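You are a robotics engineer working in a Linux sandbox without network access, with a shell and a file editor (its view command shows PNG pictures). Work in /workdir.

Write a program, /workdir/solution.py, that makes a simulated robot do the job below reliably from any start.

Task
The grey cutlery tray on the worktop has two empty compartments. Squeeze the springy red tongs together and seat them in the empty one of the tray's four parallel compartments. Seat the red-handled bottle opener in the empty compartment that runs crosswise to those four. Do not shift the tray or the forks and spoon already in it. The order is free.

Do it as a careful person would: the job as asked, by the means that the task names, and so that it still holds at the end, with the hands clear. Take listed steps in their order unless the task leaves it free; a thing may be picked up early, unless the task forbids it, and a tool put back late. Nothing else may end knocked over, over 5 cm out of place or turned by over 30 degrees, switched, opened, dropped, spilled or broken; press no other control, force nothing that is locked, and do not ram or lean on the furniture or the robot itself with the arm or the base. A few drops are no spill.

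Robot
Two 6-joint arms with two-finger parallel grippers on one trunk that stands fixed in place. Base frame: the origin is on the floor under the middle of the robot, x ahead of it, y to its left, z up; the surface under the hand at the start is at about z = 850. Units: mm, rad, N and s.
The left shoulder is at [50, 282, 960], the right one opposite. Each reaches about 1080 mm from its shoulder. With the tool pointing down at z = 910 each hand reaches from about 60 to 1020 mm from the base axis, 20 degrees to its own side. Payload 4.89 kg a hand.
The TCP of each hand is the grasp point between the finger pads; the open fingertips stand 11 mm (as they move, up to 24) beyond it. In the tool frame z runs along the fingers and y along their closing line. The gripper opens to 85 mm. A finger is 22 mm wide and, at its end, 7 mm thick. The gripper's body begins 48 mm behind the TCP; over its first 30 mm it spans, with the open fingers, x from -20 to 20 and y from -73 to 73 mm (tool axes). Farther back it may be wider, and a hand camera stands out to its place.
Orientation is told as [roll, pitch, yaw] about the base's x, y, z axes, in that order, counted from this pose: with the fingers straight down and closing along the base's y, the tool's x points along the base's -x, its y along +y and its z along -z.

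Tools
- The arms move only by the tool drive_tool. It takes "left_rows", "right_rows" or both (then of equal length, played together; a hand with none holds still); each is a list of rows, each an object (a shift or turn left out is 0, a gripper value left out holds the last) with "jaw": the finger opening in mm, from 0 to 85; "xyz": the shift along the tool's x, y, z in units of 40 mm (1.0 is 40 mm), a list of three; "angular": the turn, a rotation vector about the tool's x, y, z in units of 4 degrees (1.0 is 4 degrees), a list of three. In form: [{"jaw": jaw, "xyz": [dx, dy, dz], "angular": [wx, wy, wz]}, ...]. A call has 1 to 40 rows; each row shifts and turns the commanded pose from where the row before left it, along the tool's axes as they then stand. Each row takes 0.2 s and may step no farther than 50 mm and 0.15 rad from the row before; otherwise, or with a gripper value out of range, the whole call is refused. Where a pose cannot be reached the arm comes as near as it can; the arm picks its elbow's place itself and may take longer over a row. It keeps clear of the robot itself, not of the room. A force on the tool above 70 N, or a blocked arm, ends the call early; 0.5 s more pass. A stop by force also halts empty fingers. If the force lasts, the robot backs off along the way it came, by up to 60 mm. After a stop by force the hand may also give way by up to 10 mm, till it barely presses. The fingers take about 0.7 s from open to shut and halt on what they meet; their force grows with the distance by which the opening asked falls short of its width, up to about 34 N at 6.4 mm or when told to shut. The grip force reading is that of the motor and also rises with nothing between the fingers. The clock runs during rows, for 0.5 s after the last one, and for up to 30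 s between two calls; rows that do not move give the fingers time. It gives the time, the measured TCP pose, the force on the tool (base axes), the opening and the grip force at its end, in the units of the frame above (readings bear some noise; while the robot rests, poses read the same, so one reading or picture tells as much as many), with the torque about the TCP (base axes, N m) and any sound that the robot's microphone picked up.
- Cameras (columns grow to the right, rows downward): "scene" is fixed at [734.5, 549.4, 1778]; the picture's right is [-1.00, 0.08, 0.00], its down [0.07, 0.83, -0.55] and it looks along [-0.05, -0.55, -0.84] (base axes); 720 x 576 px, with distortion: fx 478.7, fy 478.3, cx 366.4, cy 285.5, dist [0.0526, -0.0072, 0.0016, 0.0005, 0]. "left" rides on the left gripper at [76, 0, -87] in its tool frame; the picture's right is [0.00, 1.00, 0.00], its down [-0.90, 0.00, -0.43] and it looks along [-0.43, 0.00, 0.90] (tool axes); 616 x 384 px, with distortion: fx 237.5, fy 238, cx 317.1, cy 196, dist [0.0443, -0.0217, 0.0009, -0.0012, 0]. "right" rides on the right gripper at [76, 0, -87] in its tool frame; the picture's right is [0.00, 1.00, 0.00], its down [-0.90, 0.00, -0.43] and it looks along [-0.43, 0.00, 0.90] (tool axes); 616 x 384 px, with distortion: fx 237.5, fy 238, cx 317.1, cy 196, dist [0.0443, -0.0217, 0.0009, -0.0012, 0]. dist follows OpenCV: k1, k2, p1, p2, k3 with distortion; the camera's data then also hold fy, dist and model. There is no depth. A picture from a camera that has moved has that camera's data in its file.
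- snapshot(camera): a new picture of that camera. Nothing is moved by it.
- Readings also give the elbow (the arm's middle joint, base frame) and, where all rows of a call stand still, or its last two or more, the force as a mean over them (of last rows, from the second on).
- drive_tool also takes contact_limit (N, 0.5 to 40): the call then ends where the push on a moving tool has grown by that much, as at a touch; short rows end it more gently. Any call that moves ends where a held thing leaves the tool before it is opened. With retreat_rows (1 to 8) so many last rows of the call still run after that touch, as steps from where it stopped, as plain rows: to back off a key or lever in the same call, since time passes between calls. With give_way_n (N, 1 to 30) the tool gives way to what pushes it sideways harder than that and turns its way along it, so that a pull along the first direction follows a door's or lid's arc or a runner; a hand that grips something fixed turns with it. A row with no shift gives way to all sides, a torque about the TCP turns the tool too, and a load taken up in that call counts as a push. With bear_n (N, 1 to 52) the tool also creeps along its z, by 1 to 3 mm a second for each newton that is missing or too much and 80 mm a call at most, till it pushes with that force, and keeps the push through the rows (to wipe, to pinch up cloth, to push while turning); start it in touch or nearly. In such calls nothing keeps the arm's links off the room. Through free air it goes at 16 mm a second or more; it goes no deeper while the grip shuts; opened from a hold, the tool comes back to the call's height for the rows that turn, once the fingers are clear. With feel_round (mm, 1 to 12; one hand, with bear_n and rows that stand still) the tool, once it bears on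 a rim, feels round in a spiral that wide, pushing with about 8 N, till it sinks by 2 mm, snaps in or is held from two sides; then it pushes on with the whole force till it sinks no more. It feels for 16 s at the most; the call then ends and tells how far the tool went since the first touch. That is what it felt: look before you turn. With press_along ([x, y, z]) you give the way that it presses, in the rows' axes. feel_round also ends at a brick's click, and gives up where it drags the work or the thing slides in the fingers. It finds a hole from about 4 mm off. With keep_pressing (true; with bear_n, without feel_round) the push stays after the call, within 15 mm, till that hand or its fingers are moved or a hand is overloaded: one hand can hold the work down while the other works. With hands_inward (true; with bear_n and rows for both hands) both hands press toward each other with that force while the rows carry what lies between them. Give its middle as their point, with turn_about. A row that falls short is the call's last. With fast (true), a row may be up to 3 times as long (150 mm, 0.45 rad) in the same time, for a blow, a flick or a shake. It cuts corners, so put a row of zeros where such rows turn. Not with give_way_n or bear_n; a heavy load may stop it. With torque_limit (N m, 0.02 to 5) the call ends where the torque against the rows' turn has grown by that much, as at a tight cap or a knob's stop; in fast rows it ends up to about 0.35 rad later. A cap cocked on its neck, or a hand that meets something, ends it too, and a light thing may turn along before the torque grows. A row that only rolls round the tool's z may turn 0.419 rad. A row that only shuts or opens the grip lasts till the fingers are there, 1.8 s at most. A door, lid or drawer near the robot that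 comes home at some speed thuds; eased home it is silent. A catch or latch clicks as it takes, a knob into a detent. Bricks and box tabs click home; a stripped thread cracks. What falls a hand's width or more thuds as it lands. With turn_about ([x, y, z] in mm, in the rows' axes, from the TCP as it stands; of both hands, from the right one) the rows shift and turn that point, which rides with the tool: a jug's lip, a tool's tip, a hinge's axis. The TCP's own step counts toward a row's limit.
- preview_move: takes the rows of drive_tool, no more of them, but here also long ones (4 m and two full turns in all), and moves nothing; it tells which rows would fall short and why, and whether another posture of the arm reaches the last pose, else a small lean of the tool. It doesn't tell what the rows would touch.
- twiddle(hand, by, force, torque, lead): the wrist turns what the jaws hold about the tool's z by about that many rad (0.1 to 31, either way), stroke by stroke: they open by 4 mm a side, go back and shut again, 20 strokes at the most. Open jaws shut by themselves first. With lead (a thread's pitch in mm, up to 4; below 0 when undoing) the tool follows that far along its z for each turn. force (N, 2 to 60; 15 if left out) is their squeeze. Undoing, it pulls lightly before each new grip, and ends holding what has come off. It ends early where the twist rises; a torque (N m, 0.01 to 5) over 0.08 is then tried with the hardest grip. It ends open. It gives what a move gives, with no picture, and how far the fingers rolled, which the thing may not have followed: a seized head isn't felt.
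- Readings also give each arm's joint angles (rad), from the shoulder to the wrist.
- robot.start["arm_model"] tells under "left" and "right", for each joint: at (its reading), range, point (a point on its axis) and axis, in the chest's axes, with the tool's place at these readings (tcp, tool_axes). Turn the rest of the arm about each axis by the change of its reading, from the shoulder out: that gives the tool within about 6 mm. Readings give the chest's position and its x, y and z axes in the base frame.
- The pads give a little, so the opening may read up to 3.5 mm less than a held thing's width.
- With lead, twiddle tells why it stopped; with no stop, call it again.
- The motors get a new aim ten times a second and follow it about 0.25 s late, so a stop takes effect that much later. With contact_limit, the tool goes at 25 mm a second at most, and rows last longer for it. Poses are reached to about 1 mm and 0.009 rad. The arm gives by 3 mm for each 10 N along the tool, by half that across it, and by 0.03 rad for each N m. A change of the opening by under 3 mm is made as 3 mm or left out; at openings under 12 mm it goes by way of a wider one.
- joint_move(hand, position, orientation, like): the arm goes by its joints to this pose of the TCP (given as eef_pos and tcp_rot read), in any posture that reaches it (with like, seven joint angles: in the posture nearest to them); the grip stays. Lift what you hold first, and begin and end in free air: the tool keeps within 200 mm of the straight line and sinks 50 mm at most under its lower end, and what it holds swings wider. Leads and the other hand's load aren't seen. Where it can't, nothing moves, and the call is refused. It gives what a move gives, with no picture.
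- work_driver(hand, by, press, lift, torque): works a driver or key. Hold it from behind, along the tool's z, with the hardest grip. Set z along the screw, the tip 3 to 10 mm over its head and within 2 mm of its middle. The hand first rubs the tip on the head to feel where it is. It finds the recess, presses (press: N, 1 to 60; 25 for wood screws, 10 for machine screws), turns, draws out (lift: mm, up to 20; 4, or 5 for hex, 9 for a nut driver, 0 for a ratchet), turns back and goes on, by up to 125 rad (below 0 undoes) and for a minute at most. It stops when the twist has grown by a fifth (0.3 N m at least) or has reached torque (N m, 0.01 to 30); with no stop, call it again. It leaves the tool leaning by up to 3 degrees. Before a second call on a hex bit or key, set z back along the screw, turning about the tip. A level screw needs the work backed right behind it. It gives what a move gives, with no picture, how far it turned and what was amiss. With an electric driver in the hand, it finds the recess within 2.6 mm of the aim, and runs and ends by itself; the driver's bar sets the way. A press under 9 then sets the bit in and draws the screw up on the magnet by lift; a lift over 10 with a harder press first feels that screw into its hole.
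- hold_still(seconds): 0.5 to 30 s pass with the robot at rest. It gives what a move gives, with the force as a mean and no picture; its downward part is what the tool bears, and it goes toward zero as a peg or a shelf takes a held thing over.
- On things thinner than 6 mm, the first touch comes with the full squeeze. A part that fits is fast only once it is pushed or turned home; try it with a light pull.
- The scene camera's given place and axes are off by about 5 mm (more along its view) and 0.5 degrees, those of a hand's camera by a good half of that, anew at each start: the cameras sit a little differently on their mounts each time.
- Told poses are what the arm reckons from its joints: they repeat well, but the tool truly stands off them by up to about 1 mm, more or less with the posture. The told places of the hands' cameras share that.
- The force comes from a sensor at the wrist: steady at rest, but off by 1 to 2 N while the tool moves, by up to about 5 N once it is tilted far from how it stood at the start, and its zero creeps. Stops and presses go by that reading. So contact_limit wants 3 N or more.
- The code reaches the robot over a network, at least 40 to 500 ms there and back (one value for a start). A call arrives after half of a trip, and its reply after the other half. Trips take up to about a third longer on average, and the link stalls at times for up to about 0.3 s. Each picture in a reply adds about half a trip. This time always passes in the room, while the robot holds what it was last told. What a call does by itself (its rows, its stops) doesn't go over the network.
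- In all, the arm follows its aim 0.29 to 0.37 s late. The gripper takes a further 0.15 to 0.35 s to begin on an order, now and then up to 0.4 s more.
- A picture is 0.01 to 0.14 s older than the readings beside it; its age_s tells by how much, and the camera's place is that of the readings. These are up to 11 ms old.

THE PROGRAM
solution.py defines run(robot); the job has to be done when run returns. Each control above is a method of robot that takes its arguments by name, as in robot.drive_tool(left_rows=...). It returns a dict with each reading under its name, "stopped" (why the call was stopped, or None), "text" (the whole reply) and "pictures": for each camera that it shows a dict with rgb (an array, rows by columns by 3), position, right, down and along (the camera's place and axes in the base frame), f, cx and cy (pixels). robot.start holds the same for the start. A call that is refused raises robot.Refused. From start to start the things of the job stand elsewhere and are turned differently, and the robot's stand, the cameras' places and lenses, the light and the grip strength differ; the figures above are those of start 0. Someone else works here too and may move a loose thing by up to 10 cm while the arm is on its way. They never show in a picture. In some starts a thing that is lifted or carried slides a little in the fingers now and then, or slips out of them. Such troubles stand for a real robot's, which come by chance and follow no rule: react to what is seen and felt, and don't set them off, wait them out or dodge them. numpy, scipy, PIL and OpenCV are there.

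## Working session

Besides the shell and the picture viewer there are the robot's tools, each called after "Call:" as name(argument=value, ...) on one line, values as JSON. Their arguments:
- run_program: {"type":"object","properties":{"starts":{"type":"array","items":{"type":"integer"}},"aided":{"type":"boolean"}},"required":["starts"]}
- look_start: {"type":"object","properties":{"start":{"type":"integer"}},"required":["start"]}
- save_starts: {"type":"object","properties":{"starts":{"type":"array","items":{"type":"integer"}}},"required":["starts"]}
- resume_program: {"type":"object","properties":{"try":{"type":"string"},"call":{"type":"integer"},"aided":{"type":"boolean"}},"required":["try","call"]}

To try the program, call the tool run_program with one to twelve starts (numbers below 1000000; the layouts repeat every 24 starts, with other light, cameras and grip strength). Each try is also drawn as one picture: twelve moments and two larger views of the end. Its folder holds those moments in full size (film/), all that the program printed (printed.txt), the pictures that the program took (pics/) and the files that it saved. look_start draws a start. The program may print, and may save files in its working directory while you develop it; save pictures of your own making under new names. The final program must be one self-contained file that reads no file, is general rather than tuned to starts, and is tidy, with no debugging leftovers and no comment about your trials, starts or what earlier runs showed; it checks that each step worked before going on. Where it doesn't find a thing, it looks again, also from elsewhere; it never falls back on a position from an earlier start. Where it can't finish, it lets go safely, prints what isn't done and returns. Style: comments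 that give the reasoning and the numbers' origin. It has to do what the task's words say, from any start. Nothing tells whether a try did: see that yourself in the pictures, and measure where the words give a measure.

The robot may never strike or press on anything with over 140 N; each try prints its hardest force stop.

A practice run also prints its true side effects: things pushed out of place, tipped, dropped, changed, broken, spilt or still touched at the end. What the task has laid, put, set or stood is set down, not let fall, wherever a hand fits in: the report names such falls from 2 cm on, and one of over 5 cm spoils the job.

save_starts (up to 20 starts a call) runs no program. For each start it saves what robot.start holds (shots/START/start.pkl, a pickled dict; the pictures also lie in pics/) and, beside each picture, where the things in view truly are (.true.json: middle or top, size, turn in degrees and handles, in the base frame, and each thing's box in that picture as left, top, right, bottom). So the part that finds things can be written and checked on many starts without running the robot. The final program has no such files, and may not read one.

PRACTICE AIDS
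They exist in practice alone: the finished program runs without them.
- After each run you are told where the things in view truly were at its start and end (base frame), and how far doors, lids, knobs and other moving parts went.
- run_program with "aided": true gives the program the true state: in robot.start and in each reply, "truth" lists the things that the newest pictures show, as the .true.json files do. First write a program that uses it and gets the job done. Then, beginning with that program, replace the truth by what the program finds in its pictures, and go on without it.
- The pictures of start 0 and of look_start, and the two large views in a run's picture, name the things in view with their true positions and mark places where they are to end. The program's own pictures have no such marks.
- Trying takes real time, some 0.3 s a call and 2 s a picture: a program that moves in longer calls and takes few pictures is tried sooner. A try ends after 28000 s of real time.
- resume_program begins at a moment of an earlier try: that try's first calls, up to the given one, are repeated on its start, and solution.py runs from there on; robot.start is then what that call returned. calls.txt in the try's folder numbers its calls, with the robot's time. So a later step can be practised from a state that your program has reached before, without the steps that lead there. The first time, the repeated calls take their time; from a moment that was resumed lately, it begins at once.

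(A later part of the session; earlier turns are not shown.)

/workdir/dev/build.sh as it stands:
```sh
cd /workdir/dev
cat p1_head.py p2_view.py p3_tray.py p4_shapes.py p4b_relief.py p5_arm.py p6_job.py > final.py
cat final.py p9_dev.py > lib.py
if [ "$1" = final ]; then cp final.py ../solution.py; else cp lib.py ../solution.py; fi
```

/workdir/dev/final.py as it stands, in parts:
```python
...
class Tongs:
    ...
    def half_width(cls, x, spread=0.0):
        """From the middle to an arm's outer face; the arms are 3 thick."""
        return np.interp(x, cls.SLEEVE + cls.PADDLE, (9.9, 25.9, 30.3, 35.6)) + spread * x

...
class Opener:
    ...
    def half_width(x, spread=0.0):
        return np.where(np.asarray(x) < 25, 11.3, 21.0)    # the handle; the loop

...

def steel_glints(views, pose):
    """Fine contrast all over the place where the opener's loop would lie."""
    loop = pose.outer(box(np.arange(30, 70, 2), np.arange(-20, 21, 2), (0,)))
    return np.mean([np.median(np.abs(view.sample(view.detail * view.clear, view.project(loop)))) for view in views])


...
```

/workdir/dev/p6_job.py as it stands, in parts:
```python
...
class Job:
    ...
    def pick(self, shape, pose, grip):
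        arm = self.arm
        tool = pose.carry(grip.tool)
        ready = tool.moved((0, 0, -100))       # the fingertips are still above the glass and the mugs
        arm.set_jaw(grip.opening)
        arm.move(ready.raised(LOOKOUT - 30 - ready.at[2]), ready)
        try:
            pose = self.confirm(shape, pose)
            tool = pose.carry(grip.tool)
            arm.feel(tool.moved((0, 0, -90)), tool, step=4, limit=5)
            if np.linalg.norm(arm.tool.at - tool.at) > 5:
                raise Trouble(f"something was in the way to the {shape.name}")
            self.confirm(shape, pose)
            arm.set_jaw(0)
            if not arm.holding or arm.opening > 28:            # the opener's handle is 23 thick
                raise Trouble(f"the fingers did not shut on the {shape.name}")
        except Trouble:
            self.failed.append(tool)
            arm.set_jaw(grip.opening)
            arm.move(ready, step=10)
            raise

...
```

```bash
cd /workdir/dev; cat p9_dev.py; cat r3.py; cat summ.py; cat calls2.py
```

```text
# ---- development only
import pickle
LOG, TRUTH = [], {"n": 0, "t": 0}
_run = run


class Spy:
    def __init__(s, robot):
        s.r, s.start, s.t, s.n, s.Refused = robot, robot.start, 0, 0, robot.Refused
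        s.take(robot.start)

    def take(s, d):
        for t in d.get("truth", []) or []:
            if "centre" in t:
                TRUTH[t["name"]] = t
        s.t = d.get("t", s.t)
        TRUTH["t"], TRUTH["n"] = s.t, s.n
        if "left_eef_pos" in d:
            TRUTH["d"] = {x: y for x, y in d.items() if x != "pictures"}

    def __getattr__(s, k):
        def call(**a):
            d = getattr(s.r, k)(**a)
            s.n += 1
            s.take(d)
            LOG.append(("call", s.n, k, {x: y for x, y in d.items() if x != "pictures"}))
            return d
        return call


def fmt(v):
    if isinstance(v, Pose):
        return fmt(v.at) + fmt(np.degrees(Rotation.from_matrix(v.axes).as_euler("xyz"))) + (f"s{v.spread:.3f}" if v.spread else "")
    if isinstance(v, np.ndarray):
        return "[" + " ".join(f"{x:.1f}" if abs(v).max() > .5 or not v.any() else f"{x:.3f}" for x in v) + "]"
    if isinstance(v, (tuple, list)):
        return " ".join(fmt(x) for x in v)
    return f"{v:.2f}" if isinstance(v, (float, np.floating)) else str(v)[:70]


def tr(shape):
    t = TRUTH.get(shape.name)
    return f"T{t['centre']} {t['yaw']} {t.get('tilt')}" if t else ""


def note(tag, *a, **k):
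    LOG.append(("note", TRUTH["n"], tag, dict(k, truth=dict(TRUTH))))
    open("notes.txt", "a").write(f"{TRUTH['n']} t{TRUTH['t']:.0f} {tag} {fmt(a)}\n")


def after(owner, name, show):
    old = owner[name] if isinstance(owner, dict) else getattr(owner, name)

    def new(*a, **k):
        try:
            r = old(*a, **k)
        except Trouble as e:
            if not getattr(e, "told", 0):
                note("TROUBLE", name, str(e))
                e.told = 1
            raise
        show(r, *a, **k)
        return r
    owner.__setitem__(name, new) if isinstance(owner, dict) else setattr(owner, name, new)


def P(p):
    return p and (p.at, p.axes, p.spread)


def rd(arm, k):
    return np.array(TRUTH["d"][arm.side + "_" + k])


G = globals()
after(G, "sight", lambda r, v, sh, e: note("sight", sh.name[:3], r, tr(sh), shape=sh.name, pose=P(r[0]), mount=v[0].mount.copy()))
after(G, "fit_held_tongs", lambda r, v, t, al: note("held", r[0], np.degrees(r[1]), r[2], tr(Tongs), taken=P(t), r=r))
after(G, "fit_tray", lambda r, v, t, calibrate=False: 0)
after(Job, "follow_tray", lambda r, j, v: note("tray", len(v), r, j.tray.at[:2], np.degrees(j.tray.yaw), TRUTH.get("cutlery tray", {}).get("centre")))
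after(Job, "survey", lambda r, j: note("survey", j.arm.side, j.tray.at[:2], np.degrees(j.tray.yaw), j.lane, j.aisle, j.arm.mount[:3], np.degrees(j.arm.mount[3:]), tray=P(j.tray)))
after(Job, "confirm", lambda r, j, sh, p: note("confirm", p.relate(r).at[:2], np.degrees(p.relate(r).yaw)))
after(Job, "is_seated", lambda r, j, sh, p: r and note("seated", j.tray.relate(p)))
after(Job, "plan", lambda r, j, sh, p, v, least_room: r and note("plan", r.arm.side, r.grip.along, r.grip.tool, r.grip.opening, "room", Relief(v, sh, p, j.tray).room(p.carry(r.grip.tool), r.grip.opening), r.seat))
after(Job, "lower_into_tray", lambda r, j, sh, pl: note("lowered", "dz", j.arm.tool.at[2] - tool_for(j.tray.carry(pl.entry), r).at[2], j.tray.at[:2], np.degrees(j.tray.yaw), tray=P(j.tray)))
for _n in ("pick", "lay_down", "put_in_tray", "check_hold"):
    after(Job, _n, lambda r, *a, _n=_n: _n == "lay_down" and note(_n))
after(Arm, "set_jaw", lambda r, a, o: o < 37 and note("jaw", o, a.opening, float(rd(a, "gripper_force")), rd(a, "contact_force")))
after(Arm, "feel", lambda r, a, *g, step, limit=None: r and note("stop", limit, a.tool.at, r[:40], rd(a, "contact_force")))


def run(robot):
    try:
        _run(Spy(robot))
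    finally:
        pickle.dump(LOG, open("log.pkl", "wb"))

_carry, DONE = Job.carry, set()
def carry(self, shape, grip, place):
    if shape in DONE:
        return _carry(self, shape, grip, place)
    DONE.add(shape)
    arm = self.arm
    rng = np.random.default_rng(int(abs(arm.aim.at[0] * 1000)) % 9973)
    goal = tool_for(place, grip.held)
    arm.rise(CARRY)
    y = self.tray.at[1] + arm.sign * rng.uniform(60, 200)
    arm.move(arm.brought_to(arm.aim, self.aisle, arm.aim.at[1], CARRY), arm.brought_to(goal, self.aisle, arm.aim.at[1], CARRY), arm.brought_to(goal, self.aisle, y, CARRY))
    note("DROP", arm.tool.at)
    arm.set_jaw(70)
    arm.set_jaw(0)
    raise Trouble("test drop")
Job.carry = carry
import sys,glob,pickle,numpy as np
for r in sorted(glob.glob(f'/workdir/runs/{sys.argv[1]}_*')):
    print('==',r.split('/')[-1])
    for l in open(r+'/notes.txt'):
        if any(k in l for k in sys.argv[2:]): print('  ',l.rstrip().replace('stopped in row','r')[:170])
import pickle,sys,numpy as np
r,a,b=sys.argv[1],int(sys.argv[2]),int(sys.argv[3])
side=sys.argv[4] if len(sys.argv)>4 else 'right'
for e in pickle.load(open(f'/workdir/runs/{r}/log.pkl','rb')):
    if e[0]=='call' and a<=e[1]<=b:
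        d=e[3];T={t['name']:t for t in d.get('truth',[]) or [] if 'centre' in t}
        g=lambda k:d.get(side+'_'+k)
        o=f"{e[1]} {e[2][:5]} "
        if 't' in d:o+=f"t{d['t']} {g('eef_pos')} w{g('grip_width')} g{g('gripper_force')} F{g('contact_force')} M{g('moment')} {(d.get('stopped') or '')[:20]}"
        for k in('tongs','cutlery tray'):
            if k in T:o+=f" {k[:2]}{T[k]['centre']} {T[k]['yaw']} {T[k].get('tilt')}"
        print(o)
```

```bash
cd /workdir/dev; for s in 0 1 15; do echo == $s; grep -n "" ../runs/023_start$s/notes.txt | sed -n 1,22p | cut -c1-190; done
```

```text
== 0
1:8 t18 survey right [773.7 -31.9] 79.13 3 628.68 [1.3 1.0 -1.8] [0.173 -0.024 0.004]
2:14 t32 sight ton [683.1 -507.8 865.0][0.0 0.0 111.7] 1.00 T[622.0, -396.0, 865.0] 111.0 0
3:14 t32 tray 3 True [773.2 -31.2] 79.06 773.00 -32.00 875.00
4:14 t32 plan right 98.00 [92.7 0.0 17.3][180.0 -17.2 0.0] 54 room 26.42 [102.0 93.0 869.0][0.0 0.0 -90.0]s-0.033
5:17 t42 confirm [-0.344 0.409] -0.10
6:19 t48 confirm [0.417 -0.340] 0.01
7:20 t52 jaw 0 12.80 34.00 [-0.2 0.5 2.8]
8:23 t64 DROP [627.9 -105.0 1019.8]
9:25 t69 jaw 0 0.00 27.30 [-0.7 -0.2 0.9]
10:25 t69 TROUBLE put_in_tray test drop
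11:33 t84 sight ton [489.7 -55.1 912.7][-0.3 0.4 -25.7]s-0.001 0.98 T[609.0, -97.0, 909.0] -26.0 0
12:39 t97 sight ton [489.6 -54.9 913.4][0.5 0.5 -25.7]s-0.001 0.99 T[609.0, -97.0, 909.0] -26.0 0
13:39 t97 tray 3 True [773.8 -31.3] 79.13 773.00 -32.00 875.00
14:39 t97 plan right 98.00 [92.2 -2.8 18.5][-171.0 -17.0 -2.6] 54 room 8.62 [102.0 93.0 869.0][0.0 0.0 -90.0]s-0.033
15:42 t108 confirm [0.487 -0.458] -0.01
16:44 t114 confirm [5.3 -0.8] 0.02
17:45 t117 jaw 0 26.00 33.00 [-1.6 -2.6 3.2]
18:47 t119 held -4.00 33.00 0.96 T[598.0, -103.0, 982.0] -28.0 34
19:49 t122 held 1.50 -5.50 0.68 T[644.0, -104.0, 1063.0] -34.0 56
20:51 t126 tray 1 False [773.8 -31.3] 79.13 789.00 35.00 875.00
21:51 t126 TROUBLE put_in_tray the tray was no longer where seen
22:52 t126 held 1.00 -6.00 0.67 T[827.0, 44.0, 1044.0] -32.0 55
== 1
1:8 t18 survey right [611.5 -34.7] 86.59 3 576.49 [-0.7 1.2 -1.8] [0.039 0.033 0.010]
2:14 t31 sight ton [573.2 -265.0 865.0][0.000 0.000 0.003] 0.98 T[698.0, -251.0, 865.0] 0.0 0
3:14 t31 tray 3 True [612.0 -34.9] 86.57 610.00 -35.00 875.00
4:14 t31 plan right 98.00 [92.7 0.0 17.3][180.0 -17.2 0.0] 54 room 24.87 [102.0 93.0 869.0][0.0 0.0 -90.0]s-0.033
5:18 t49 confirm [-0.425 -0.263] 0.00
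6:20 t55 confirm [0.7 -0.4] -0.01
7:21 t58 jaw 0 12.80 20.80 [0.2 1.2 2.2]
8:23 t63 DROP [577.0 -148.4 1019.3]
9:25 t68 jaw 0 0.00 16.10 [-0.500 0.300 0.200]
10:25 t68 TROUBLE put_in_tray test drop
11:33 t83 sight ton [435.9 -124.3 923.4][-26.3 8.9 -10.6]s-0.003 0.99 T[558.0, -135.0, 897.0] -11.0 28
12:39 t97 sight ton [435.8 -124.1 923.0][-26.4 8.9 -10.6]s-0.003 0.98 T[558.0, -135.0, 897.0] -11.0 28
13:39 t97 tray 3 True [611.9 -34.7] 86.59 610.00 -35.00 875.00
14:39 t97 plan right 98.00 [92.2 -2.8 18.5][-171.0 -17.0 -2.6] 54 room 9.17 [102.0 93.0 869.0][0.0 0.0 -90.0]s-0.033
15:42 t109 confirm [-0.068 -0.310] -0.20
16:44 t116 confirm [0.7 -0.1] 0.12
17:45 t118 jaw 0 26.20 20.30 [-1.5 -1.9 7.1]
18:47 t120 held -0.25 29.00 0.98 T[551.0, -151.0, 979.0] -26.0 40
19:49 t123 held 0.00 39.00 0.95 T[602.0, -143.0, 1056.0] -18.0 38
20:51 t126 tray 1 False [611.9 -34.7] 86.59 588.00 -38.00 875.00
21:51 t126 TROUBLE put_in_tray the tray was no longer where seen
22:52 t126 held 0.50 38.50 0.95 T[683.0, 65.0, 1080.0] -4.0 38
== 15
1:8 t19 survey right [710.9 -20.5] -90.14 3 575.90 [0.5 1.1 1.5] [-0.029 -0.078 -0.025]
2:14 t33 sight ton [600.1 -188.6 865.0][0.0 0.0 -98.8] 0.99 T[594.0, -315.0, 865.0] -99.0 0
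3:14 t33 tray 3 True [711.9 -20.7] -90.20 710.00 -20.00 875.00
4:14 t33 plan right 98.00 [92.7 0.0 17.3][180.0 -17.2 0.0] 54 room 28.75 [102.0 93.0 869.0][0.0 0.0 -90.0]s-0.033
5:17 t48 confirm [-0.4 -0.6] 0.07
6:19 t55 confirm [1.9 -0.4] 0.05
7:20 t58 jaw 0 12.80 31.20 [-0.2 -0.4 3.7]
8:22 t64 DROP [575.0 -159.2 1020.2]
9:24 t70 jaw 0 0.00 25.30 [0.8 0.7 -0.8]
10:24 t70 TROUBLE put_in_tray test drop
11:32 t87 sight ton [1019.7 -214.7 919.9][-30.0 27.6 -2.7]s-0.046 0.30 T[634.0, -179.0, 858.0] 178.0 90
12:38 t103 sight ton [763.9 -184.6 860.2][66.8 17.3 165.0]s0.445 0.54 T[634.0, -179.0, 858.0] 178.0 90
13:44 t118 sight ton [762.6 -184.3 861.8][18.0 -9.9 177.4]s-0.161 0.36 T[634.0, -179.0, 858.0] 178.0 90
14:50 t134 sight ton [757.5 -184.1 860.4][-59.6 -20.3 176.5]s-0.117 0.78 T[634.0, -179.0, 858.0] 178.0 90
15:56 t150 sight ton [1022.7 -196.2 902.1][45.3 11.1 11.4]s0.129 0.20 T[634.0, -179.0, 858.0] 178.0 90
16:62 t166 sight ton [762.9 -182.4 856.2][90.8 -6.8 178.4]s-0.003 0.77 T[634.0, -179.0, 858.0] 178.0 90
17:68 t182 sight ton [763.3 -183.8 860.2][9.7 -11.6 177.4]s-0.166 0.28 T[634.0, -179.0, 858.0] 178.0 90
18:76 t205 survey left [711.6 -19.5] -90.22 3 581.62 [-0.6 -1.4 -0.2] [0.036 -0.098 -0.063]
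19:82 t220 sight ton [641.8 348.9 864.9][41.3 3.0 170.2]s-0.155 0.49 T[634.0, -179.0, 858.0] 178.0 90
20:88 t234 sight ton [666.9 -148.1 1003.3][-0.2 0.2 -173.2]s-0.131 0.00 T[634.0, -179.0, 858.0] 178.0 90
21:95 t253 sight ton [777.9 -175.4 847.2][-54.9 -15.7 -170.9]s-0.051 0.69 T[634.0, -179.0, 858.0] 178.0 90
22:101 t268 sight ton [762.2 -184.8 858.4][7.1 -13.3 176.3]s-0.163 0.26 T[634.0, -179.0, 858.0] 178.0 90
```

```bash
cd /workdir/dev; python - <<'E'
import re
p=open('p6_job.py').read()
p=p.replace("""            if not arm.holding or arm.opening > 28:            # the opener's handle is 23 thick
""","""            # Any wider, and something else is pinched too: a wall of the tray, say.
            if not arm.holding or arm.opening > 2 * shape.half_width(grip.along, shape.held_spread) + 5:
""")
open('p6_job.py','w').write(p)
p=open('p4_shapes.py').read()
p=p.replace("\n\n\n\ndef steel","\n\n\ndef steel")
open('p4_shapes.py','w').write(p)
E
sh build.sh; awk 'length>110{print FILENAME": "FNR": "length}' p[1-6]*.py; python -m pyflakes final.py 2>&1 | head
```

```text
p4_shapes.py: 49: 111
p4_shapes.py: 159: 115
p4_shapes.py: 169: 116
p4_shapes.py: 215: 118
p4_shapes.py: 216: 114
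p4b_relief.py: 15: 114
p4b_relief.py: 18: 111
p4b_relief.py: 57: 114
p4b_relief.py: 59: 119
p4b_relief.py: 67: 119
p6_job.py: 12: 122
p6_job.py: 28: 116
p6_job.py: 180: 116
p6_job.py: 183: 114
p6_job.py: 198: 112
p6_job.py: 199: 116
python3.13: No module named pyflakes
```

Call:
run_program(starts=[100,101,102,103,104,105,106,107,108,109,110,111])

```text
start 100: the program ran to its end; ended at 266 s after 87 calls; force stops 0; side effects: none; picture: runs/024_start100/film.png
truly, at the start (base frame, mm): tongs middle [566.0, -392.0, 865.0], turned -55.0 degrees; cutlery tray top [738.0, -79.0, 854.0], turned -8.0 degrees; bottle opener middle [639.0, 488.0, 862.0], turned -7.0 degrees; cutlery tray top [662.0, 105.0, 854.0], turned -8.0 degrees; fork middle [615.0, -79.0, 865.0], turned 82.0 degrees; cutlery tray middle [642.0, -31.0, 875.0], turned -8.0 degrees; spoon middle [668.0, -80.0, 863.0], turned 84.0 degrees; fork middle [521.0, -59.0, 865.0], turned 82.0 degrees; fork middle [592.0, -39.0, 865.0], turned 82.0 degrees; fork middle [552.0, -41.0, 865.0], turned 82.0 degrees; tumbler middle [765.0, -290.0, 896.0], turned -90.0 degrees; cereal bowl middle [810.0, 320.0, 884.0], turned -90.0 degrees; toaster cancel button middle [875.0, -290.0, 888.0], slid to -0.0 (shut 0.0, open 2.0); toaster browning dial middle [871.0, -350.0, 888.0], turned to 100.0 degrees (shut 0.0, open 250.0); mug middle [775.0, -460.0, 897.0], turned -110.0 degrees; sponge middle [780.0, 480.0, 866.0]
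truly, at the end (base frame, mm): tongs middle [749.0, -80.0, 869.0], turned -102.0 degrees; cutlery tray top [738.0, -79.0, 854.0], turned -8.0 degrees; bottle opener middle [663.0, 104.0, 866.0], turned -9.0 degrees; cutlery tray top [662.0, 105.0, 854.0], turned -8.0 degrees; mug middle [775.0, -460.0, 897.0], turned -110.0 degrees; sponge middle [780.0, 480.0, 866.0]; mug middle [780.0, -640.0, 897.0], turned -75.0 degrees; tumbler middle [765.0, -290.0, 896.0], turned -90.0 degrees; cereal bowl middle [810.0, 320.0, 884.0], turned -90.0 degrees; slice of bread middle [759.0, 710.0, 863.0]
truly, parts that move: toaster cancel button slides from 0 (shut) to 2 (open) mm: -0 at the start, -0 to -0 on the way, -0 at the end; toaster browning dial turns from 0 (shut) to 250 (open) degrees: 100 at the start, 100 to 100 on the way, 100 at the end; top right drawer slides from 0 (shut) to 400 (open) mm: 0 at the start, 0 to 0 on the way, 0 at the end; toaster lever slides from 0 (shut) to 76 (open) mm: -0 at the start, -0 to -0 on the way, -0 at the end
tongs: seated
bottle opener: seated

start 101: the program ran to its end; ended at 247 s after 86 calls; force stops 0; side effects: none; picture: runs/024_start101/film.png
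truly, at the start (base frame, mm): tongs middle [545.0, -383.0, 865.0], turned -84.0 degrees; cutlery tray top [606.0, 60.0, 854.0], turned 85.0 degrees; bottle opener middle [548.0, 397.0, 862.0], turned -124.0 degrees; cutlery tray top [427.0, -27.0, 854.0], turned 85.0 degrees; cereal bowl middle [760.0, 270.0, 884.0], turned -90.0 degrees; sponge middle [730.0, 430.0, 866.0]; fork middle [599.0, -159.0, 865.0], turned 175.0 degrees; fork middle [579.0, -129.0, 865.0], turned 175.0 degrees; fork middle [575.0, -88.0, 865.0], turned 175.0 degrees; fork middle [613.0, -63.0, 865.0], turned 175.0 degrees; cutlery tray middle [564.0, -39.0, 875.0], turned 85.0 degrees; spoon middle [612.0, -10.0, 863.0], turned 177.0 degrees; dish brush middle [885.0, 290.0, 870.0], turned -87.0 degrees; sink plug middle [860.0, 480.0, 863.0], turned -90.0 degrees; tumbler middle [715.0, -340.0, 896.0], turned -90.0 degrees; slice of bread middle [709.0, 660.0, 863.0]
truly, at the end (base frame, mm): tongs middle [607.0, 70.0, 869.0], turned -9.0 degrees; cutlery tray top [606.0, 60.0, 854.0], turned 85.0 degrees; bottle opener middle [425.0, -28.0, 866.0], turned -94.0 degrees; cutlery tray top [426.0, -27.0, 854.0], turned 85.0 degrees; mug middle [725.0, -510.0, 897.0], turned -110.0 degrees; sponge middle [730.0, 430.0, 866.0]; tumbler middle [715.0, -340.0, 896.0], turned -90.0 degrees; slice of bread middle [709.0, 660.0, 863.0]; side plate middle [710.0, 660.0, 860.0], turned -90.0 degrees; fork middle [598.0, -158.0, 865.0], turned 175.0 degrees; toaster browning dial middle [822.0, -400.0, 888.0], turned to 100.0 degrees (shut 0.0, open 250.0); cereal bowl middle [760.0, 270.0, 884.0], turned -90.0 degrees; toaster cancel button middle [825.0, -340.0, 888.0], slid to -0.0 (shut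 0.0, open 2.0); fork middle [579.0, -129.0, 865.0], turned 175.0 degrees
truly, parts that move: toaster browning dial turns from 0 (shut) to 250 (open) degrees: 100 at the start, 100 to 100 on the way, 100 at the end; toaster cancel button slides from 0 (shut) to 2 (open) mm: -0 at the start, -0 to -0 on the way, -0 at the end; toaster lever slides from 0 (shut) to 76 (open) mm: -0 at the start, -0 to -0 on the way, -0 at the end
tongs: seated
bottle opener: seated

start 102: the program ran to its end; ended at 230 s after 88 calls; force stops 0; side effects: none; picture: runs/024_start102/film.png
truly, at the start (base frame, mm): tongs middle [530.0, -352.0, 865.0], turned -154.0 degrees; cutlery tray top [677.0, -172.0, 854.0], turned -90.0 degrees; bottle opener middle [573.0, 358.0, 862.0], turned -88.0 degrees; cutlery tray top [848.0, -70.0, 854.0], turned -90.0 degrees; cereal bowl middle [760.0, 220.0, 884.0], turned -90.0 degrees; fork middle [665.0, 46.0, 865.0], turned 0.0 degrees; sponge middle [730.0, 380.0, 866.0]; fork middle [687.0, 18.0, 865.0], turned 0.0 degrees; tumbler middle [715.0, -390.0, 896.0], turned -90.0 degrees; spoon middle [665.0, -103.0, 863.0], turned 2.0 degrees; fork middle [695.0, -22.0, 865.0], turned 0.0 degrees; dish brush middle [885.0, 240.0, 870.0], turned -87.0 degrees; fork middle [659.0, -50.0, 865.0], turned 0.0 degrees; cutlery tray middle [710.0, -70.0, 875.0], turned -90.0 degrees; toaster cancel button middle [825.0, -390.0, 888.0], slid to -0.0 (shut 0.0, open 2.0); sink plug middle [860.0, 430.0, 863.0], turned -90.0 degrees
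truly, at the end (base frame, mm): tongs middle [676.0, -182.0, 869.0], turned 177.0 degrees; cutlery tray top [676.0, -172.0, 854.0], turned -90.0 degrees; bottle opener middle [846.0, -73.0, 866.0], turned -90.0 degrees; cutlery tray top [847.0, -70.0, 854.0], turned -90.0 degrees; tumbler middle [715.0, -390.0, 896.0], turned -90.0 degrees; mug middle [725.0, -560.0, 897.0], turned -110.0 degrees; slice of bread middle [709.0, 610.0, 863.0]; side plate middle [710.0, 610.0, 860.0], turned -90.0 degrees; toaster browning dial middle [821.0, -450.0, 888.0], turned to 100.0 degrees (shut 0.0, open 250.0); toaster cancel button middle [825.0, -390.0, 888.0], slid to -0.0 (shut 0.0, open 2.0); mug middle [730.0, -740.0, 897.0], turned -75.0 degrees; cereal bowl middle [760.0, 220.0, 884.0], turned -90.0 degrees
truly, parts that move: toaster cancel button slides from 0 (shut) to 2 (open) mm: -0 at the start, -0 to -0 on the way, -0 at the end; toaster browning dial turns from 0 (shut) to 250 (open) degrees: 100 at the start, 100 to 100 on the way, 100 at the end; toaster lever slides from 0 (shut) to 76 (open) mm: -0 at the start, -0 to -0 on the way, -0 at the end; top right drawer slides from 0 (shut) to 400 (open) mm: 0 at the start, 0 to 0 on the way, 0 at the end; top left drawer slides from 0 (shut) to 400 (open) mm: 0 at the start, 0 to 0 on the way, 0 at the end; dial turns from 0 (shut) to 355 (open) degrees: 0 at the start, 0 to 0 on the way, 0 at the end
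Looking again: the left arm was stopped: it fell short.
tongs: seated
bottle opener: seated

start 103: the program ran to its end; ended at 296 s after 113 calls; force stops 0; side effects: none; picture: runs/024_start103/film.png
truly, at the start (base frame, mm): tongs middle [537.0, -334.0, 865.0], turned 98.0 degrees; cutlery tray top [665.0, -141.0, 854.0], turned -90.0 degrees; bottle opener middle [458.0, 384.0, 862.0], turned -72.0 degrees; cutlery tray top [836.0, -40.0, 854.0], turned -90.0 degrees; fork middle [653.0, 77.0, 865.0], turned 0.0 degrees; cereal bowl middle [760.0, 270.0, 884.0], turned -90.0 degrees; fork middle [675.0, 49.0, 865.0], turned 0.0 degrees; fork middle [683.0, 9.0, 865.0], turned 0.0 degrees; fork middle [647.0, -19.0, 865.0], turned 0.0 degrees; cutlery tray middle [698.0, -39.0, 875.0], turned -90.0 degrees; sponge middle [730.0, 430.0, 866.0]; dish brush middle [885.0, 290.0, 870.0], turned -87.0 degrees; spoon middle [653.0, -72.0, 863.0], turned 2.0 degrees; tumbler middle [715.0, -340.0, 896.0], turned -90.0 degrees; teaspoon middle [975.0, 220.0, 857.0], turned -86.0 degrees; top left drawer middle [642.0, 328.0, 689.0], slid to 0.0 (shut 0.0, open 400.0)
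truly, at the end (base frame, mm): tongs middle [665.0, -152.0, 869.0], turned 176.0 degrees; cutlery tray top [665.0, -141.0, 854.0], turned -90.0 degrees; bottle opener middle [834.0, -12.0, 866.0], turned -90.0 degrees; cutlery tray top [836.0, -40.0, 854.0], turned -90.0 degrees; mug middle [725.0, -510.0, 897.0], turned -110.0 degrees; tumbler middle [715.0, -340.0, 896.0], turned -90.0 degrees; sponge middle [730.0, 430.0, 866.0]; mug middle [730.0, -690.0, 897.0], turned -75.0 degrees; side plate middle [710.0, 660.0, 860.0], turned -90.0 degrees; toaster browning dial middle [821.0, -400.0, 888.0], turned to 100.0 degrees (shut 0.0, open 250.0); cereal bowl middle [760.0, 270.0, 884.0], turned -90.0 degrees; toaster cancel button middle [825.0, -340.0, 888.0], slid to -0.0 (shut 0.0, open 2.0)
truly, parts that move: top left drawer slides from 0 (shut) to 400 (open) mm: 0 at the start, 0 to 0 on the way, 0 at the end; toaster cancel button slides from 0 (shut) to 2 (open) mm: -0 at the start, -0 to -0 on the way, -0 at the end; toaster browning dial turns from 0 (shut) to 250 (open) degrees: 100 at the start, 100 to 100 on the way, 100 at the end; toaster lever slides from 0 (shut) to 76 (open) mm: -0 at the start, -0 to -0 on the way, -0 at the end; dial turns from 0 (shut) to 355 (open) degrees: 0 at the start, 0 to 0 on the way, 0 at the end
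Looking again: the tongs no longer lay where seen.
tongs: seated
bottle opener: seated

start 104: the program ran to its end; ended at 244 s after 87 calls; force stops 0; side effects: none; picture: runs/024_start104/film.png
truly, at the start (base frame, mm): tongs middle [526.0, -398.0, 865.0], turned -92.0 degrees; cutlery tray top [793.0, 43.0, 854.0], turned 98.0 degrees; bottle opener middle [507.0, 190.0, 862.0], turned 60.0 degrees; cutlery tray top [638.0, -83.0, 854.0], turned 98.0 degrees; tumbler middle [765.0, -340.0, 896.0], turned -90.0 degrees; cereal bowl middle [810.0, 270.0, 884.0], turned -90.0 degrees; mug middle [775.0, -510.0, 897.0], turned -110.0 degrees; spoon middle [815.0, -24.0, 863.0], turned -170.0 degrees; fork middle [811.0, -147.0, 865.0], turned -172.0 degrees; toaster cancel button middle [875.0, -340.0, 888.0], slid to -0.0 (shut 0.0, open 2.0); fork middle [836.0, -171.0, 865.0], turned -172.0 degrees; cutlery tray middle [775.0, -63.0, 875.0], turned 98.0 degrees; toaster browning dial middle [871.0, -400.0, 888.0], turned to 100.0 degrees (shut 0.0, open 250.0); fork middle [797.0, -108.0, 865.0], turned -172.0 degrees; fork middle [828.0, -75.0, 865.0], turned -172.0 degrees; toaster lever middle [981.0, -370.0, 976.0], slid to -0.0 (shut 0.0, open 76.0)
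truly, at the end (base frame, mm): tongs middle [790.0, 53.0, 869.0], turned 5.0 degrees; cutlery tray top [792.0, 42.0, 854.0], turned 98.0 degrees; bottle opener middle [637.0, -80.0, 866.0], turned 98.0 degrees; cutlery tray top [638.0, -83.0, 854.0], turned 98.0 degrees; mug middle [775.0, -510.0, 897.0], turned -110.0 degrees; tumbler middle [765.0, -340.0, 896.0], turned -90.0 degrees; sponge middle [780.0, 430.0, 866.0]; slice of bread middle [759.0, 660.0, 863.0]; mug middle [780.0, -690.0, 897.0], turned -75.0 degrees; side plate middle [760.0, 660.0, 860.0], turned -90.0 degrees
truly, parts that move: toaster cancel button slides from 0 (shut) to 2 (open) mm: -0 at the start, -0 to -0 on the way, -0 at the end; toaster browning dial turns from 0 (shut) to 250 (open) degrees: 100 at the start, 100 to 100 on the way, 100 at the end; toaster lever slides from 0 (shut) to 76 (open) mm: -0 at the start, -0 to -0 on the way, -0 at the end; top right drawer slides from 0 (shut) to 400 (open) mm: 0 at the start, 0 to 0 on the way, 0 at the end; top left drawer slides from 0 (shut) to 400 (open) mm: 0 at the start, 0 to 0 on the way, 0 at the end
tongs: seated
bottle opener: seated

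start 105: the program ran to its end; ended at 243 s after 86 calls; force stops 0; side effects: none; picture: runs/024_start105/film.png
truly, at the start (base frame, mm): tongs middle [490.0, -371.0, 865.0], turned 47.0 degrees; cutlery tray top [627.0, -72.0, 854.0], turned -90.0 degrees; bottle opener middle [484.0, 263.0, 862.0], turned -160.0 degrees; cutlery tray top [798.0, 30.0, 854.0], turned -90.0 degrees; tumbler middle [665.0, -290.0, 896.0], turned -90.0 degrees; mug middle [675.0, -460.0, 897.0], turned -110.0 degrees; toaster cancel button middle [775.0, -290.0, 888.0], slid to -0.0 (shut 0.0, open 2.0); toaster browning dial middle [771.0, -350.0, 888.0], turned to 100.0 degrees (shut 0.0, open 250.0); fork middle [615.0, 146.0, 865.0], turned 0.0 degrees; fork middle [637.0, 118.0, 865.0], turned 0.0 degrees; fork middle [609.0, 50.0, 865.0], turned 0.0 degrees; toaster lever middle [881.0, -320.0, 976.0], slid to -0.0 (shut 0.0, open 76.0); fork middle [645.0, 78.0, 865.0], turned 0.0 degrees; cutlery tray middle [660.0, 30.0, 875.0], turned -90.0 degrees; cereal bowl middle [710.0, 320.0, 884.0], turned -90.0 degrees; spoon middle [615.0, -3.0, 863.0], turned 2.0 degrees
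truly, at the end (base frame, mm): tongs middle [627.0, -82.0, 869.0], turned 176.0 degrees; cutlery tray top [627.0, -72.0, 854.0], turned -90.0 degrees; bottle opener middle [798.0, 31.0, 866.0], turned -90.0 degrees; cutlery tray top [798.0, 30.0, 854.0], turned -90.0 degrees; mug middle [675.0, -460.0, 897.0], turned -110.0 degrees; sponge middle [680.0, 480.0, 866.0]; mug middle [680.0, -640.0, 897.0], turned -75.0 degrees; tumbler middle [665.0, -290.0, 896.0], turned -90.0 degrees; cereal bowl middle [710.0, 320.0, 884.0], turned -90.0 degrees; toaster browning dial middle [771.0, -350.0, 888.0], turned to 100.0 degrees (shut 0.0, open 250.0); slice of bread middle [659.0, 710.0, 863.0]; side plate middle [660.0, 710.0, 860.0], turned -90.0 degrees; toaster cancel button middle [775.0, -290.0, 888.0], slid to -0.0 (shut 0.0, open 2.0); sink plug middle [810.0, 530.0, 863.0], turned -90.0 degrees; kettle switch middle [813.0, -628.0, 888.0], turned to 0.0 degrees (shut 0.0, open 14.0); fork middle [615.0, 146.0, 865.0], turned 0.0 degrees
truly, parts that move: toaster cancel button slides from 0 (shut) to 2 (open) mm: -0 at the start, -0 to -0 on the way, -0 at the end; toaster browning dial turns from 0 (shut) to 250 (open) degrees: 100 at the start, 100 to 100 on the way, 100 at the end; toaster lever slides from 0 (shut) to 76 (open) mm: -0 at the start, -0 to -0 on the way, -0 at the end; kettle switch turns from 0 (shut) to 14 (open) degrees: 0 at the start, 0 to 0 on the way, 0 at the end; dial turns from 0 (shut) to 355 (open) degrees: 0 at the start, 0 to 0 on the way, 0 at the end; spray bottle trigger turns from 0 (shut) to 20 (open) degrees: -0 at the start, -0 to -0 on the way, -0 at the end
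tongs: seated
bottle opener: seated

start 106: the program ran to its end; ended at 350 s after 136 calls; force stops 0; side effects: bottle opener tipped; picture: runs/024_start106/film.png
truly, at the start (base frame, mm): tongs middle [541.0, -527.0, 865.0], turned 136.0 degrees; cutlery tray top [727.0, -172.0, 854.0], turned -90.0 degrees; bottle opener middle [541.0, 202.0, 862.0], turned 112.0 degrees; cutlery tray top [898.0, -70.0, 854.0], turned -90.0 degrees; fork middle [715.0, 46.0, 865.0], turned 0.0 degrees; fork middle [737.0, 18.0, 865.0], turned 0.0 degrees; fork middle [709.0, -50.0, 865.0], turned 0.0 degrees; fork middle [745.0, -22.0, 865.0], turned 0.0 degrees; cutlery tray middle [760.0, -70.0, 875.0], turned -90.0 degrees; spoon middle [715.0, -103.0, 863.0], turned 2.0 degrees; cereal bowl middle [810.0, 220.0, 884.0], turned -90.0 degrees; tumbler middle [765.0, -390.0, 896.0], turned -90.0 degrees; sponge middle [780.0, 380.0, 866.0]
truly, at the end (base frame, mm): tongs middle [729.0, -183.0, 869.0], turned 177.0 degrees; cutlery tray top [729.0, -174.0, 854.0], turned -90.0 degrees; bottle opener middle [901.0, -138.0, 861.0], turned 90.0 degrees; cutlery tray top [900.0, -73.0, 854.0], turned -90.0 degrees; tumbler middle [765.0, -390.0, 896.0], turned -90.0 degrees; mug middle [775.0, -560.0, 897.0], turned -110.0 degrees; sponge middle [780.0, 380.0, 866.0]; slice of bread middle [759.0, 610.0, 863.0]; side plate middle [760.0, 610.0, 860.0], turned -90.0 degrees
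truly, parts that move: toaster browning dial turns from 0 (shut) to 250 (open) degrees: 100 at the start, 100 to 100 on the way, 100 at the end; toaster cancel button slides from 0 (shut) to 2 (open) mm: -0 at the start, -0 to -0 on the way, -0 at the end; toaster lever slides from 0 (shut) to 76 (open) mm: -0 at the start, -0 to -0 on the way, -0 at the end; kettle switch turns from 0 (shut) to 14 (open) degrees: 0 at the start, 0 to 0 on the way, 0 at the end; top right drawer slides from 0 (shut) to 400 (open) mm: 0 at the start, 0 to 0 on the way, 0 at the end; kettle lid turns from 0 (shut) to 82 (open) degrees: -0 at the start, -0 to -0 on the way, -0 at the end; dial turns from 0 (shut) to 355 (open) degrees: 0 at the start, 0 to 0 on the way, 0 at the end
Looking again: could not see how the tongs lay in the fingers.
Looking again: the right arm was stopped: stopped in row 5 (right hand): the held thing left the tool; the commanded pose is now the measured one.
tongs: seated
bottle opener: seated

start 107: the program ran to its end; ended at 319 s after 108 calls; force stops 0; side effects: none; picture: runs/024_start107/film.png
truly, at the start (base frame, mm): tongs middle [556.0, -429.0, 865.0], turned -96.0 degrees; cutlery tray top [590.0, 67.0, 854.0], turned 105.0 degrees; bottle opener middle [524.0, 459.0, 862.0], turned -16.0 degrees; cutlery tray top [450.0, -75.0, 854.0], turned 105.0 degrees; fork middle [657.0, -141.0, 865.0], turned -165.0 degrees; fork middle [628.0, -119.0, 865.0], turned -165.0 degrees; fork middle [611.0, -83.0, 865.0], turned -165.0 degrees; fork middle [638.0, -47.0, 865.0], turned -165.0 degrees; cutlery tray middle [584.0, -40.0, 875.0], turned 105.0 degrees; cereal bowl middle [710.0, 270.0, 884.0], turned -90.0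 degrees; tumbler middle [665.0, -340.0, 896.0], turned -90.0 degrees; sponge middle [680.0, 430.0, 866.0]; spoon middle [619.0, 3.0, 863.0], turned -163.0 degrees; dish brush middle [835.0, 290.0, 870.0], turned -87.0 degrees; sink plug middle [810.0, 480.0, 863.0], turned -90.0 degrees; toaster browning dial middle [771.0, -400.0, 888.0], turned to 100.0 degrees (shut 0.0, open 250.0)
truly, at the end (base frame, mm): tongs middle [587.0, 78.0, 869.0], turned 11.0 degrees; cutlery tray top [590.0, 67.0, 854.0], turned 105.0 degrees; bottle opener middle [447.0, -68.0, 866.0], turned -75.0 degrees; cutlery tray top [450.0, -74.0, 854.0], turned 105.0 degrees; mug middle [675.0, -510.0, 897.0], turned -110.0 degrees; sponge middle [680.0, 430.0, 866.0]; tumbler middle [665.0, -340.0, 896.0], turned -90.0 degrees; mug middle [680.0, -690.0, 897.0], turned -75.0 degrees; slice of bread middle [659.0, 660.0, 863.0]; side plate middle [660.0, 660.0, 860.0], turned -90.0 degrees; toaster browning dial middle [771.0, -400.0, 888.0], turned to 100.0 degrees (shut 0.0, open 250.0); cereal bowl middle [710.0, 270.0, 884.0], turned -90.0 degrees; toaster cancel button middle [775.0, -340.0, 888.0], slid to -0.0 (shut 0.0, open 2.0); sink plug middle [810.0, 480.0, 863.0], turned -90.0 degrees; toaster lever middle [881.0, -370.0, 976.0], slid to -0.0 (shut 0.0, open 76.0); fork middle [656.0, -141.0, 865.0], turned -165.0 degrees
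truly, parts that move: toaster browning dial turns from 0 (shut) to 250 (open) degrees: 100 at the start, 100 to 100 on the way, 100 at the end; toaster cancel button slides from 0 (shut) to 2 (open) mm: -0 at the start, -0 to -0 on the way, -0 at the end; toaster lever slides from 0 (shut) to 76 (open) mm: -0 at the start, -0 to -0 on the way, -0 at the end; top right drawer slides from 0 (shut) to 400 (open) mm: 0 at the start, 0 to 0 on the way, 0 at the end; top left drawer slides from 0 (shut) to 400 (open) mm: 0 at the start, 0 to 0 on the way, 0 at the end; middle left drawer slides from 0 (shut) to 400 (open) mm: 0 at the start, 0 to 0 on the way, 0 at the end; middle right drawer slides from 0 (shut) to 400 (open) mm: 0 at the start, 0 to 0 on the way, 0 at the end
Looking again: the bottle opener no longer lay where seen.
tongs: seated
bottle opener: seated

start 108: the program ran to its end; ended at 227 s after 86 calls; force stops 0; side effects: none; picture: runs/024_start108/film.png
truly, at the start (base frame, mm): tongs middle [463.0, -437.0, 865.0], turned -113.0 degrees; cutlery tray top [737.0, -108.0, 854.0], turned 8.0 degrees; bottle opener middle [520.0, 226.0, 862.0], turned -37.0 degrees; cutlery tray top [612.0, 48.0, 854.0], turned 8.0 degrees; fork middle [585.0, -110.0, 865.0], turned 98.0 degrees; cutlery tray middle [631.0, -89.0, 875.0], turned 8.0 degrees; fork middle [547.0, -124.0, 865.0], turned 98.0 degrees; fork middle [618.0, -142.0, 865.0], turned 98.0 degrees; cereal bowl middle [760.0, 220.0, 884.0], turned -90.0 degrees; fork middle [522.0, -149.0, 865.0], turned 98.0 degrees; tumbler middle [715.0, -390.0, 896.0], turned -90.0 degrees; spoon middle [670.0, -129.0, 863.0], turned 100.0 degrees; toaster cancel button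 middle [825.0, -390.0, 888.0], slid to -0.0 (shut 0.0, open 2.0); sponge middle [730.0, 380.0, 866.0]; toaster browning dial middle [821.0, -450.0, 888.0], turned to 100.0 degrees (shut 0.0, open 250.0); mug middle [725.0, -560.0, 897.0], turned -110.0 degrees
truly, at the end (base frame, mm): tongs middle [746.0, -106.0, 869.0], turned -85.0 degrees; cutlery tray top [737.0, -108.0, 854.0], turned 8.0 degrees; bottle opener middle [610.0, 46.0, 866.0], turned -172.0 degrees; cutlery tray top [612.0, 48.0, 854.0], turned 8.0 degrees; tumbler middle [715.0, -390.0, 896.0], turned -90.0 degrees; mug middle [725.0, -560.0, 897.0], turned -110.0 degrees; sponge middle [730.0, 380.0, 866.0]; slice of bread middle [709.0, 610.0, 863.0]; side plate middle [710.0, 610.0, 860.0], turned -90.0 degrees; toaster browning dial middle [821.0, -450.0, 888.0], turned to 100.0 degrees (shut 0.0, open 250.0); toaster cancel button middle [825.0, -390.0, 888.0], slid to -0.0 (shut 0.0, open 2.0); mug middle [730.0, -740.0, 897.0], turned -75.0 degrees; fork middle [522.0, -149.0, 865.0], turned 98.0 degrees; cereal bowl middle [760.0, 220.0, 884.0], turned -90.0 degrees
truly, parts that move: toaster cancel button slides from 0 (shut) to 2 (open) mm: -0 at the start, -0 to -0 on the way, -0 at the end; toaster browning dial turns from 0 (shut) to 250 (open) degrees: 100 at the start, 100 to 100 on the way, 100 at the end; top right drawer slides from 0 (shut) to 400 (open) mm: 0 at the start, 0 to 0 on the way, 0 at the end; toaster lever slides from 0 (shut) to 76 (open) mm: -0 at the start, -0 to -0 on the way, -0 at the end; top left drawer slides from 0 (shut) to 400 (open) mm: 0 at the start, 0 to 0 on the way, 0 at the end
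tongs: seated
bottle opener: seated

start 109: the program ran to its end; ended at 219 s after 87 calls; force stops 0; side effects: none; picture: runs/024_start109/film.png
truly, at the start (base frame, mm): tongs middle [514.0, -355.0, 865.0], turned 150.0 degrees; cutlery tray top [550.0, -194.0, 854.0], turned -88.0 degrees; bottle opener middle [574.0, 288.0, 862.0], turned 10.0 degrees; cutlery tray top [717.0, -85.0, 854.0], turned -88.0 degrees; fork middle [529.0, 23.0, 865.0], turned 2.0 degrees; fork middle [552.0, -4.0, 865.0], turned 2.0 degrees; fork middle [562.0, -44.0, 865.0], turned 2.0 degrees; cereal bowl middle [760.0, 220.0, 884.0], turned -90.0 degrees; fork middle [527.0, -73.0, 865.0], turned 2.0 degrees; cutlery tray middle [579.0, -91.0, 875.0], turned -88.0 degrees; spoon middle [535.0, -126.0, 863.0], turned 4.0 degrees; sponge middle [730.0, 380.0, 866.0]; tumbler middle [715.0, -390.0, 896.0], turned -90.0 degrees; dish brush middle [885.0, 240.0, 870.0], turned -87.0 degrees; top left drawer middle [642.0, 278.0, 689.0], slid to 0.0 (shut 0.0, open 400.0); toaster cancel button middle [825.0, -390.0, 888.0], slid to -0.0 (shut 0.0, open 2.0)
truly, at the end (base frame, mm): tongs middle [551.0, -203.0, 869.0], turned 179.0 degrees; cutlery tray top [550.0, -194.0, 854.0], turned -88.0 degrees; bottle opener middle [719.0, -82.0, 866.0], turned 92.0 degrees; cutlery tray top [717.0, -85.0, 854.0], turned -88.0 degrees; tumbler middle [715.0, -390.0, 896.0], turned -90.0 degrees; mug middle [725.0, -560.0, 897.0], turned -110.0 degrees; sponge middle [730.0, 380.0, 866.0]; slice of bread middle [709.0, 610.0, 863.0]; side plate middle [710.0, 610.0, 860.0], turned -90.0 degrees; toaster browning dial middle [822.0, -450.0, 888.0],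 turned to 100.0 degrees (shut 0.0, open 250.0); toaster cancel button middle [825.0, -390.0, 888.0], slid to -0.0 (shut 0.0, open 2.0); mug middle [730.0, -740.0, 897.0], turned -75.0 degrees; spoon middle [536.0, -125.0, 863.0], turned 4.0 degrees; cereal bowl middle [760.0, 220.0, 884.0], turned -90.0 degrees
truly, parts that move: top left drawer slides from 0 (shut) to 400 (open) mm: 0 at the start, 0 to 0 on the way, 0 at the end; toaster cancel button slides from 0 (shut) to 2 (open) mm: -0 at the start, -0 to -0 on the way, -0 at the end; top right drawer slides from 0 (shut) to 400 (open) mm: 0 at the start, 0 to 0 on the way, 0 at the end; toaster browning dial turns from 0 (shut) to 250 (open) degrees: 100 at the start, 100 to 100 on the way, 100 at the end; toaster lever slides from 0 (shut) to 76 (open) mm: -0 at the start, -0 to -0 on the way, -0 at the end
tongs: seated
bottle opener: seated

start 110: the program ran to its end; ended at 359 s after 132 calls; force stops 0; side effects: none; picture: runs/024_start110/film.png
truly, at the start (base frame, mm): tongs middle [608.0, -295.0, 865.0], turned -77.0 degrees; cutlery tray top [727.0, -72.0, 854.0], turned -90.0 degrees; bottle opener middle [532.0, 364.0, 862.0], turned -180.0 degrees; cutlery tray top [898.0, 30.0, 854.0], turned -90.0 degrees; fork middle [715.0, 146.0, 865.0], turned 0.0 degrees; fork middle [737.0, 118.0, 865.0], turned 0.0 degrees; fork middle [709.0, 50.0, 865.0], turned 0.0 degrees; fork middle [745.0, 78.0, 865.0], turned 0.0 degrees; tumbler middle [765.0, -290.0, 896.0], turned -90.0 degrees; cereal bowl middle [810.0, 320.0, 884.0], turned -90.0 degrees; cutlery tray middle [760.0, 30.0, 875.0], turned -90.0 degrees; spoon middle [715.0, -3.0, 863.0], turned 2.0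 degrees; mug middle [775.0, -460.0, 897.0], turned -110.0 degrees; sponge middle [780.0, 480.0, 866.0]; toaster cancel button middle [875.0, -290.0, 888.0], slid to -0.0 (shut 0.0, open 2.0)
truly, at the end (base frame, mm): tongs middle [726.0, -59.0, 869.0], turned -1.0 degrees; cutlery tray top [727.0, -71.0, 854.0], turned -90.0 degrees; bottle opener middle [898.0, 86.0, 866.0], turned -90.0 degrees; cutlery tray top [899.0, 30.0, 854.0], turned -90.0 degrees; mug middle [775.0, -460.0, 897.0], turned -110.0 degrees; sponge middle [780.0, 480.0, 866.0]; mug middle [780.0, -640.0, 897.0], turned -75.0 degrees; tumbler middle [765.0, -290.0, 896.0], turned -90.0 degrees; cereal bowl middle [810.0, 320.0, 884.0], turned -90.0 degrees; slice of bread middle [759.0, 710.0, 863.0]
truly, parts that move: toaster cancel button slides from 0 (shut) to 2 (open) mm: -0 at the start, -0 to -0 on the way, -0 at the end; toaster browning dial turns from 0 (shut) to 250 (open) degrees: 100 at the start, 100 to 100 on the way, 100 at the end; toaster lever slides from 0 (shut) to 76 (open) mm: -0 at the start, -0 to -0 on the way, -0 at the end; top right drawer slides from 0 (shut) to 400 (open) mm: 0 at the start, 0 to 0 on the way, 0 at the end; top left drawer slides from 0 (shut) to 400 (open) mm: 0 at the start, 0 to 0 on the way, 0 at the end
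Looking again: the left arm was stopped: stopped in row 6 (left hand): the held thing left the tool; the commanded pose is now the measured one.
Looking again: the left arm was stopped: stopped in row 5 (left hand): the held thing left the tool; the commanded pose is now the measured one.
Looking again: the left arm was stopped: stopped in row 8 (left hand): the held thing left the tool; the commanded pose is now the measured one.
tongs: seated
bottle opener: seated

start 111: the program ran to its end; ended at 316 s after 122 calls; force stops 0; side effects: none; picture: runs/024_start111/film.png
truly, at the start (base frame, mm): tongs middle [594.0, -315.0, 865.0], turned -99.0 degrees; cutlery tray top [677.0, -122.0, 854.0], turned -90.0 degrees; bottle opener middle [560.0, 363.0, 862.0], turned 170.0 degrees; cutlery tray top [848.0, -20.0, 854.0], turned -90.0 degrees; fork middle [665.0, 96.0, 865.0], turned 0.0 degrees; fork middle [687.0, 68.0, 865.0], turned 0.0 degrees; cereal bowl middle [760.0, 270.0, 884.0], turned -90.0 degrees; tumbler middle [715.0, -340.0, 896.0], turned -90.0 degrees; fork middle [659.0, 0.0, 865.0], turned 0.0 degrees; fork middle [695.0, 28.0, 865.0], turned 0.0 degrees; spoon middle [665.0, -53.0, 863.0], turned 2.0 degrees; cutlery tray middle [710.0, -20.0, 875.0], turned -90.0 degrees; sponge middle [730.0, 430.0, 866.0]; toaster cancel button middle [825.0, -340.0, 888.0], slid to -0.0 (shut 0.0, open 2.0)
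truly, at the end (base frame, mm): tongs middle [671.0, -110.0, 872.0], turned -2.0 degrees; cutlery tray top [672.0, -122.0, 854.0], turned -91.0 degrees; bottle opener middle [846.0, 34.0, 865.0], turned 89.0 degrees; cutlery tray top [845.0, -22.0, 854.0], turned -91.0 degrees; mug middle [725.0, -510.0, 897.0], turned -110.0 degrees; sponge middle [730.0, 430.0, 866.0]; tumbler middle [715.0, -340.0, 896.0], turned -90.0 degrees; slice of bread middle [709.0, 660.0, 863.0]; mug middle [730.0, -690.0, 897.0], turned -75.0 degrees; side plate middle [710.0, 660.0, 860.0], turned -90.0 degrees; toaster browning dial middle [821.0, -400.0, 888.0], turned to 100.0 degrees (shut 0.0, open 250.0); cereal bowl middle [760.0, 270.0, 884.0], turned -90.0 degrees; toaster cancel button middle [825.0, -340.0, 888.0], slid to -0.0 (shut 0.0, open 2.0)
truly, parts that move: toaster cancel button slides from 0 (shut) to 2 (open) mm: -0 at the start, -0 to -0 on the way, -0 at the end; toaster browning dial turns from 0 (shut) to 250 (open) degrees: 100 at the start, 100 to 100 on the way, 100 at the end; toaster lever slides from 0 (shut) to 76 (open) mm: -0 at the start, -0 to -0 on the way, -0 at the end
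Looking again: the tongs no longer lay where seen.
Looking again: the left arm was stopped: stopped in row 5 (left hand): the held thing left the tool; the commanded pose is now the measured one.
tongs: seated
bottle opener: seated
```

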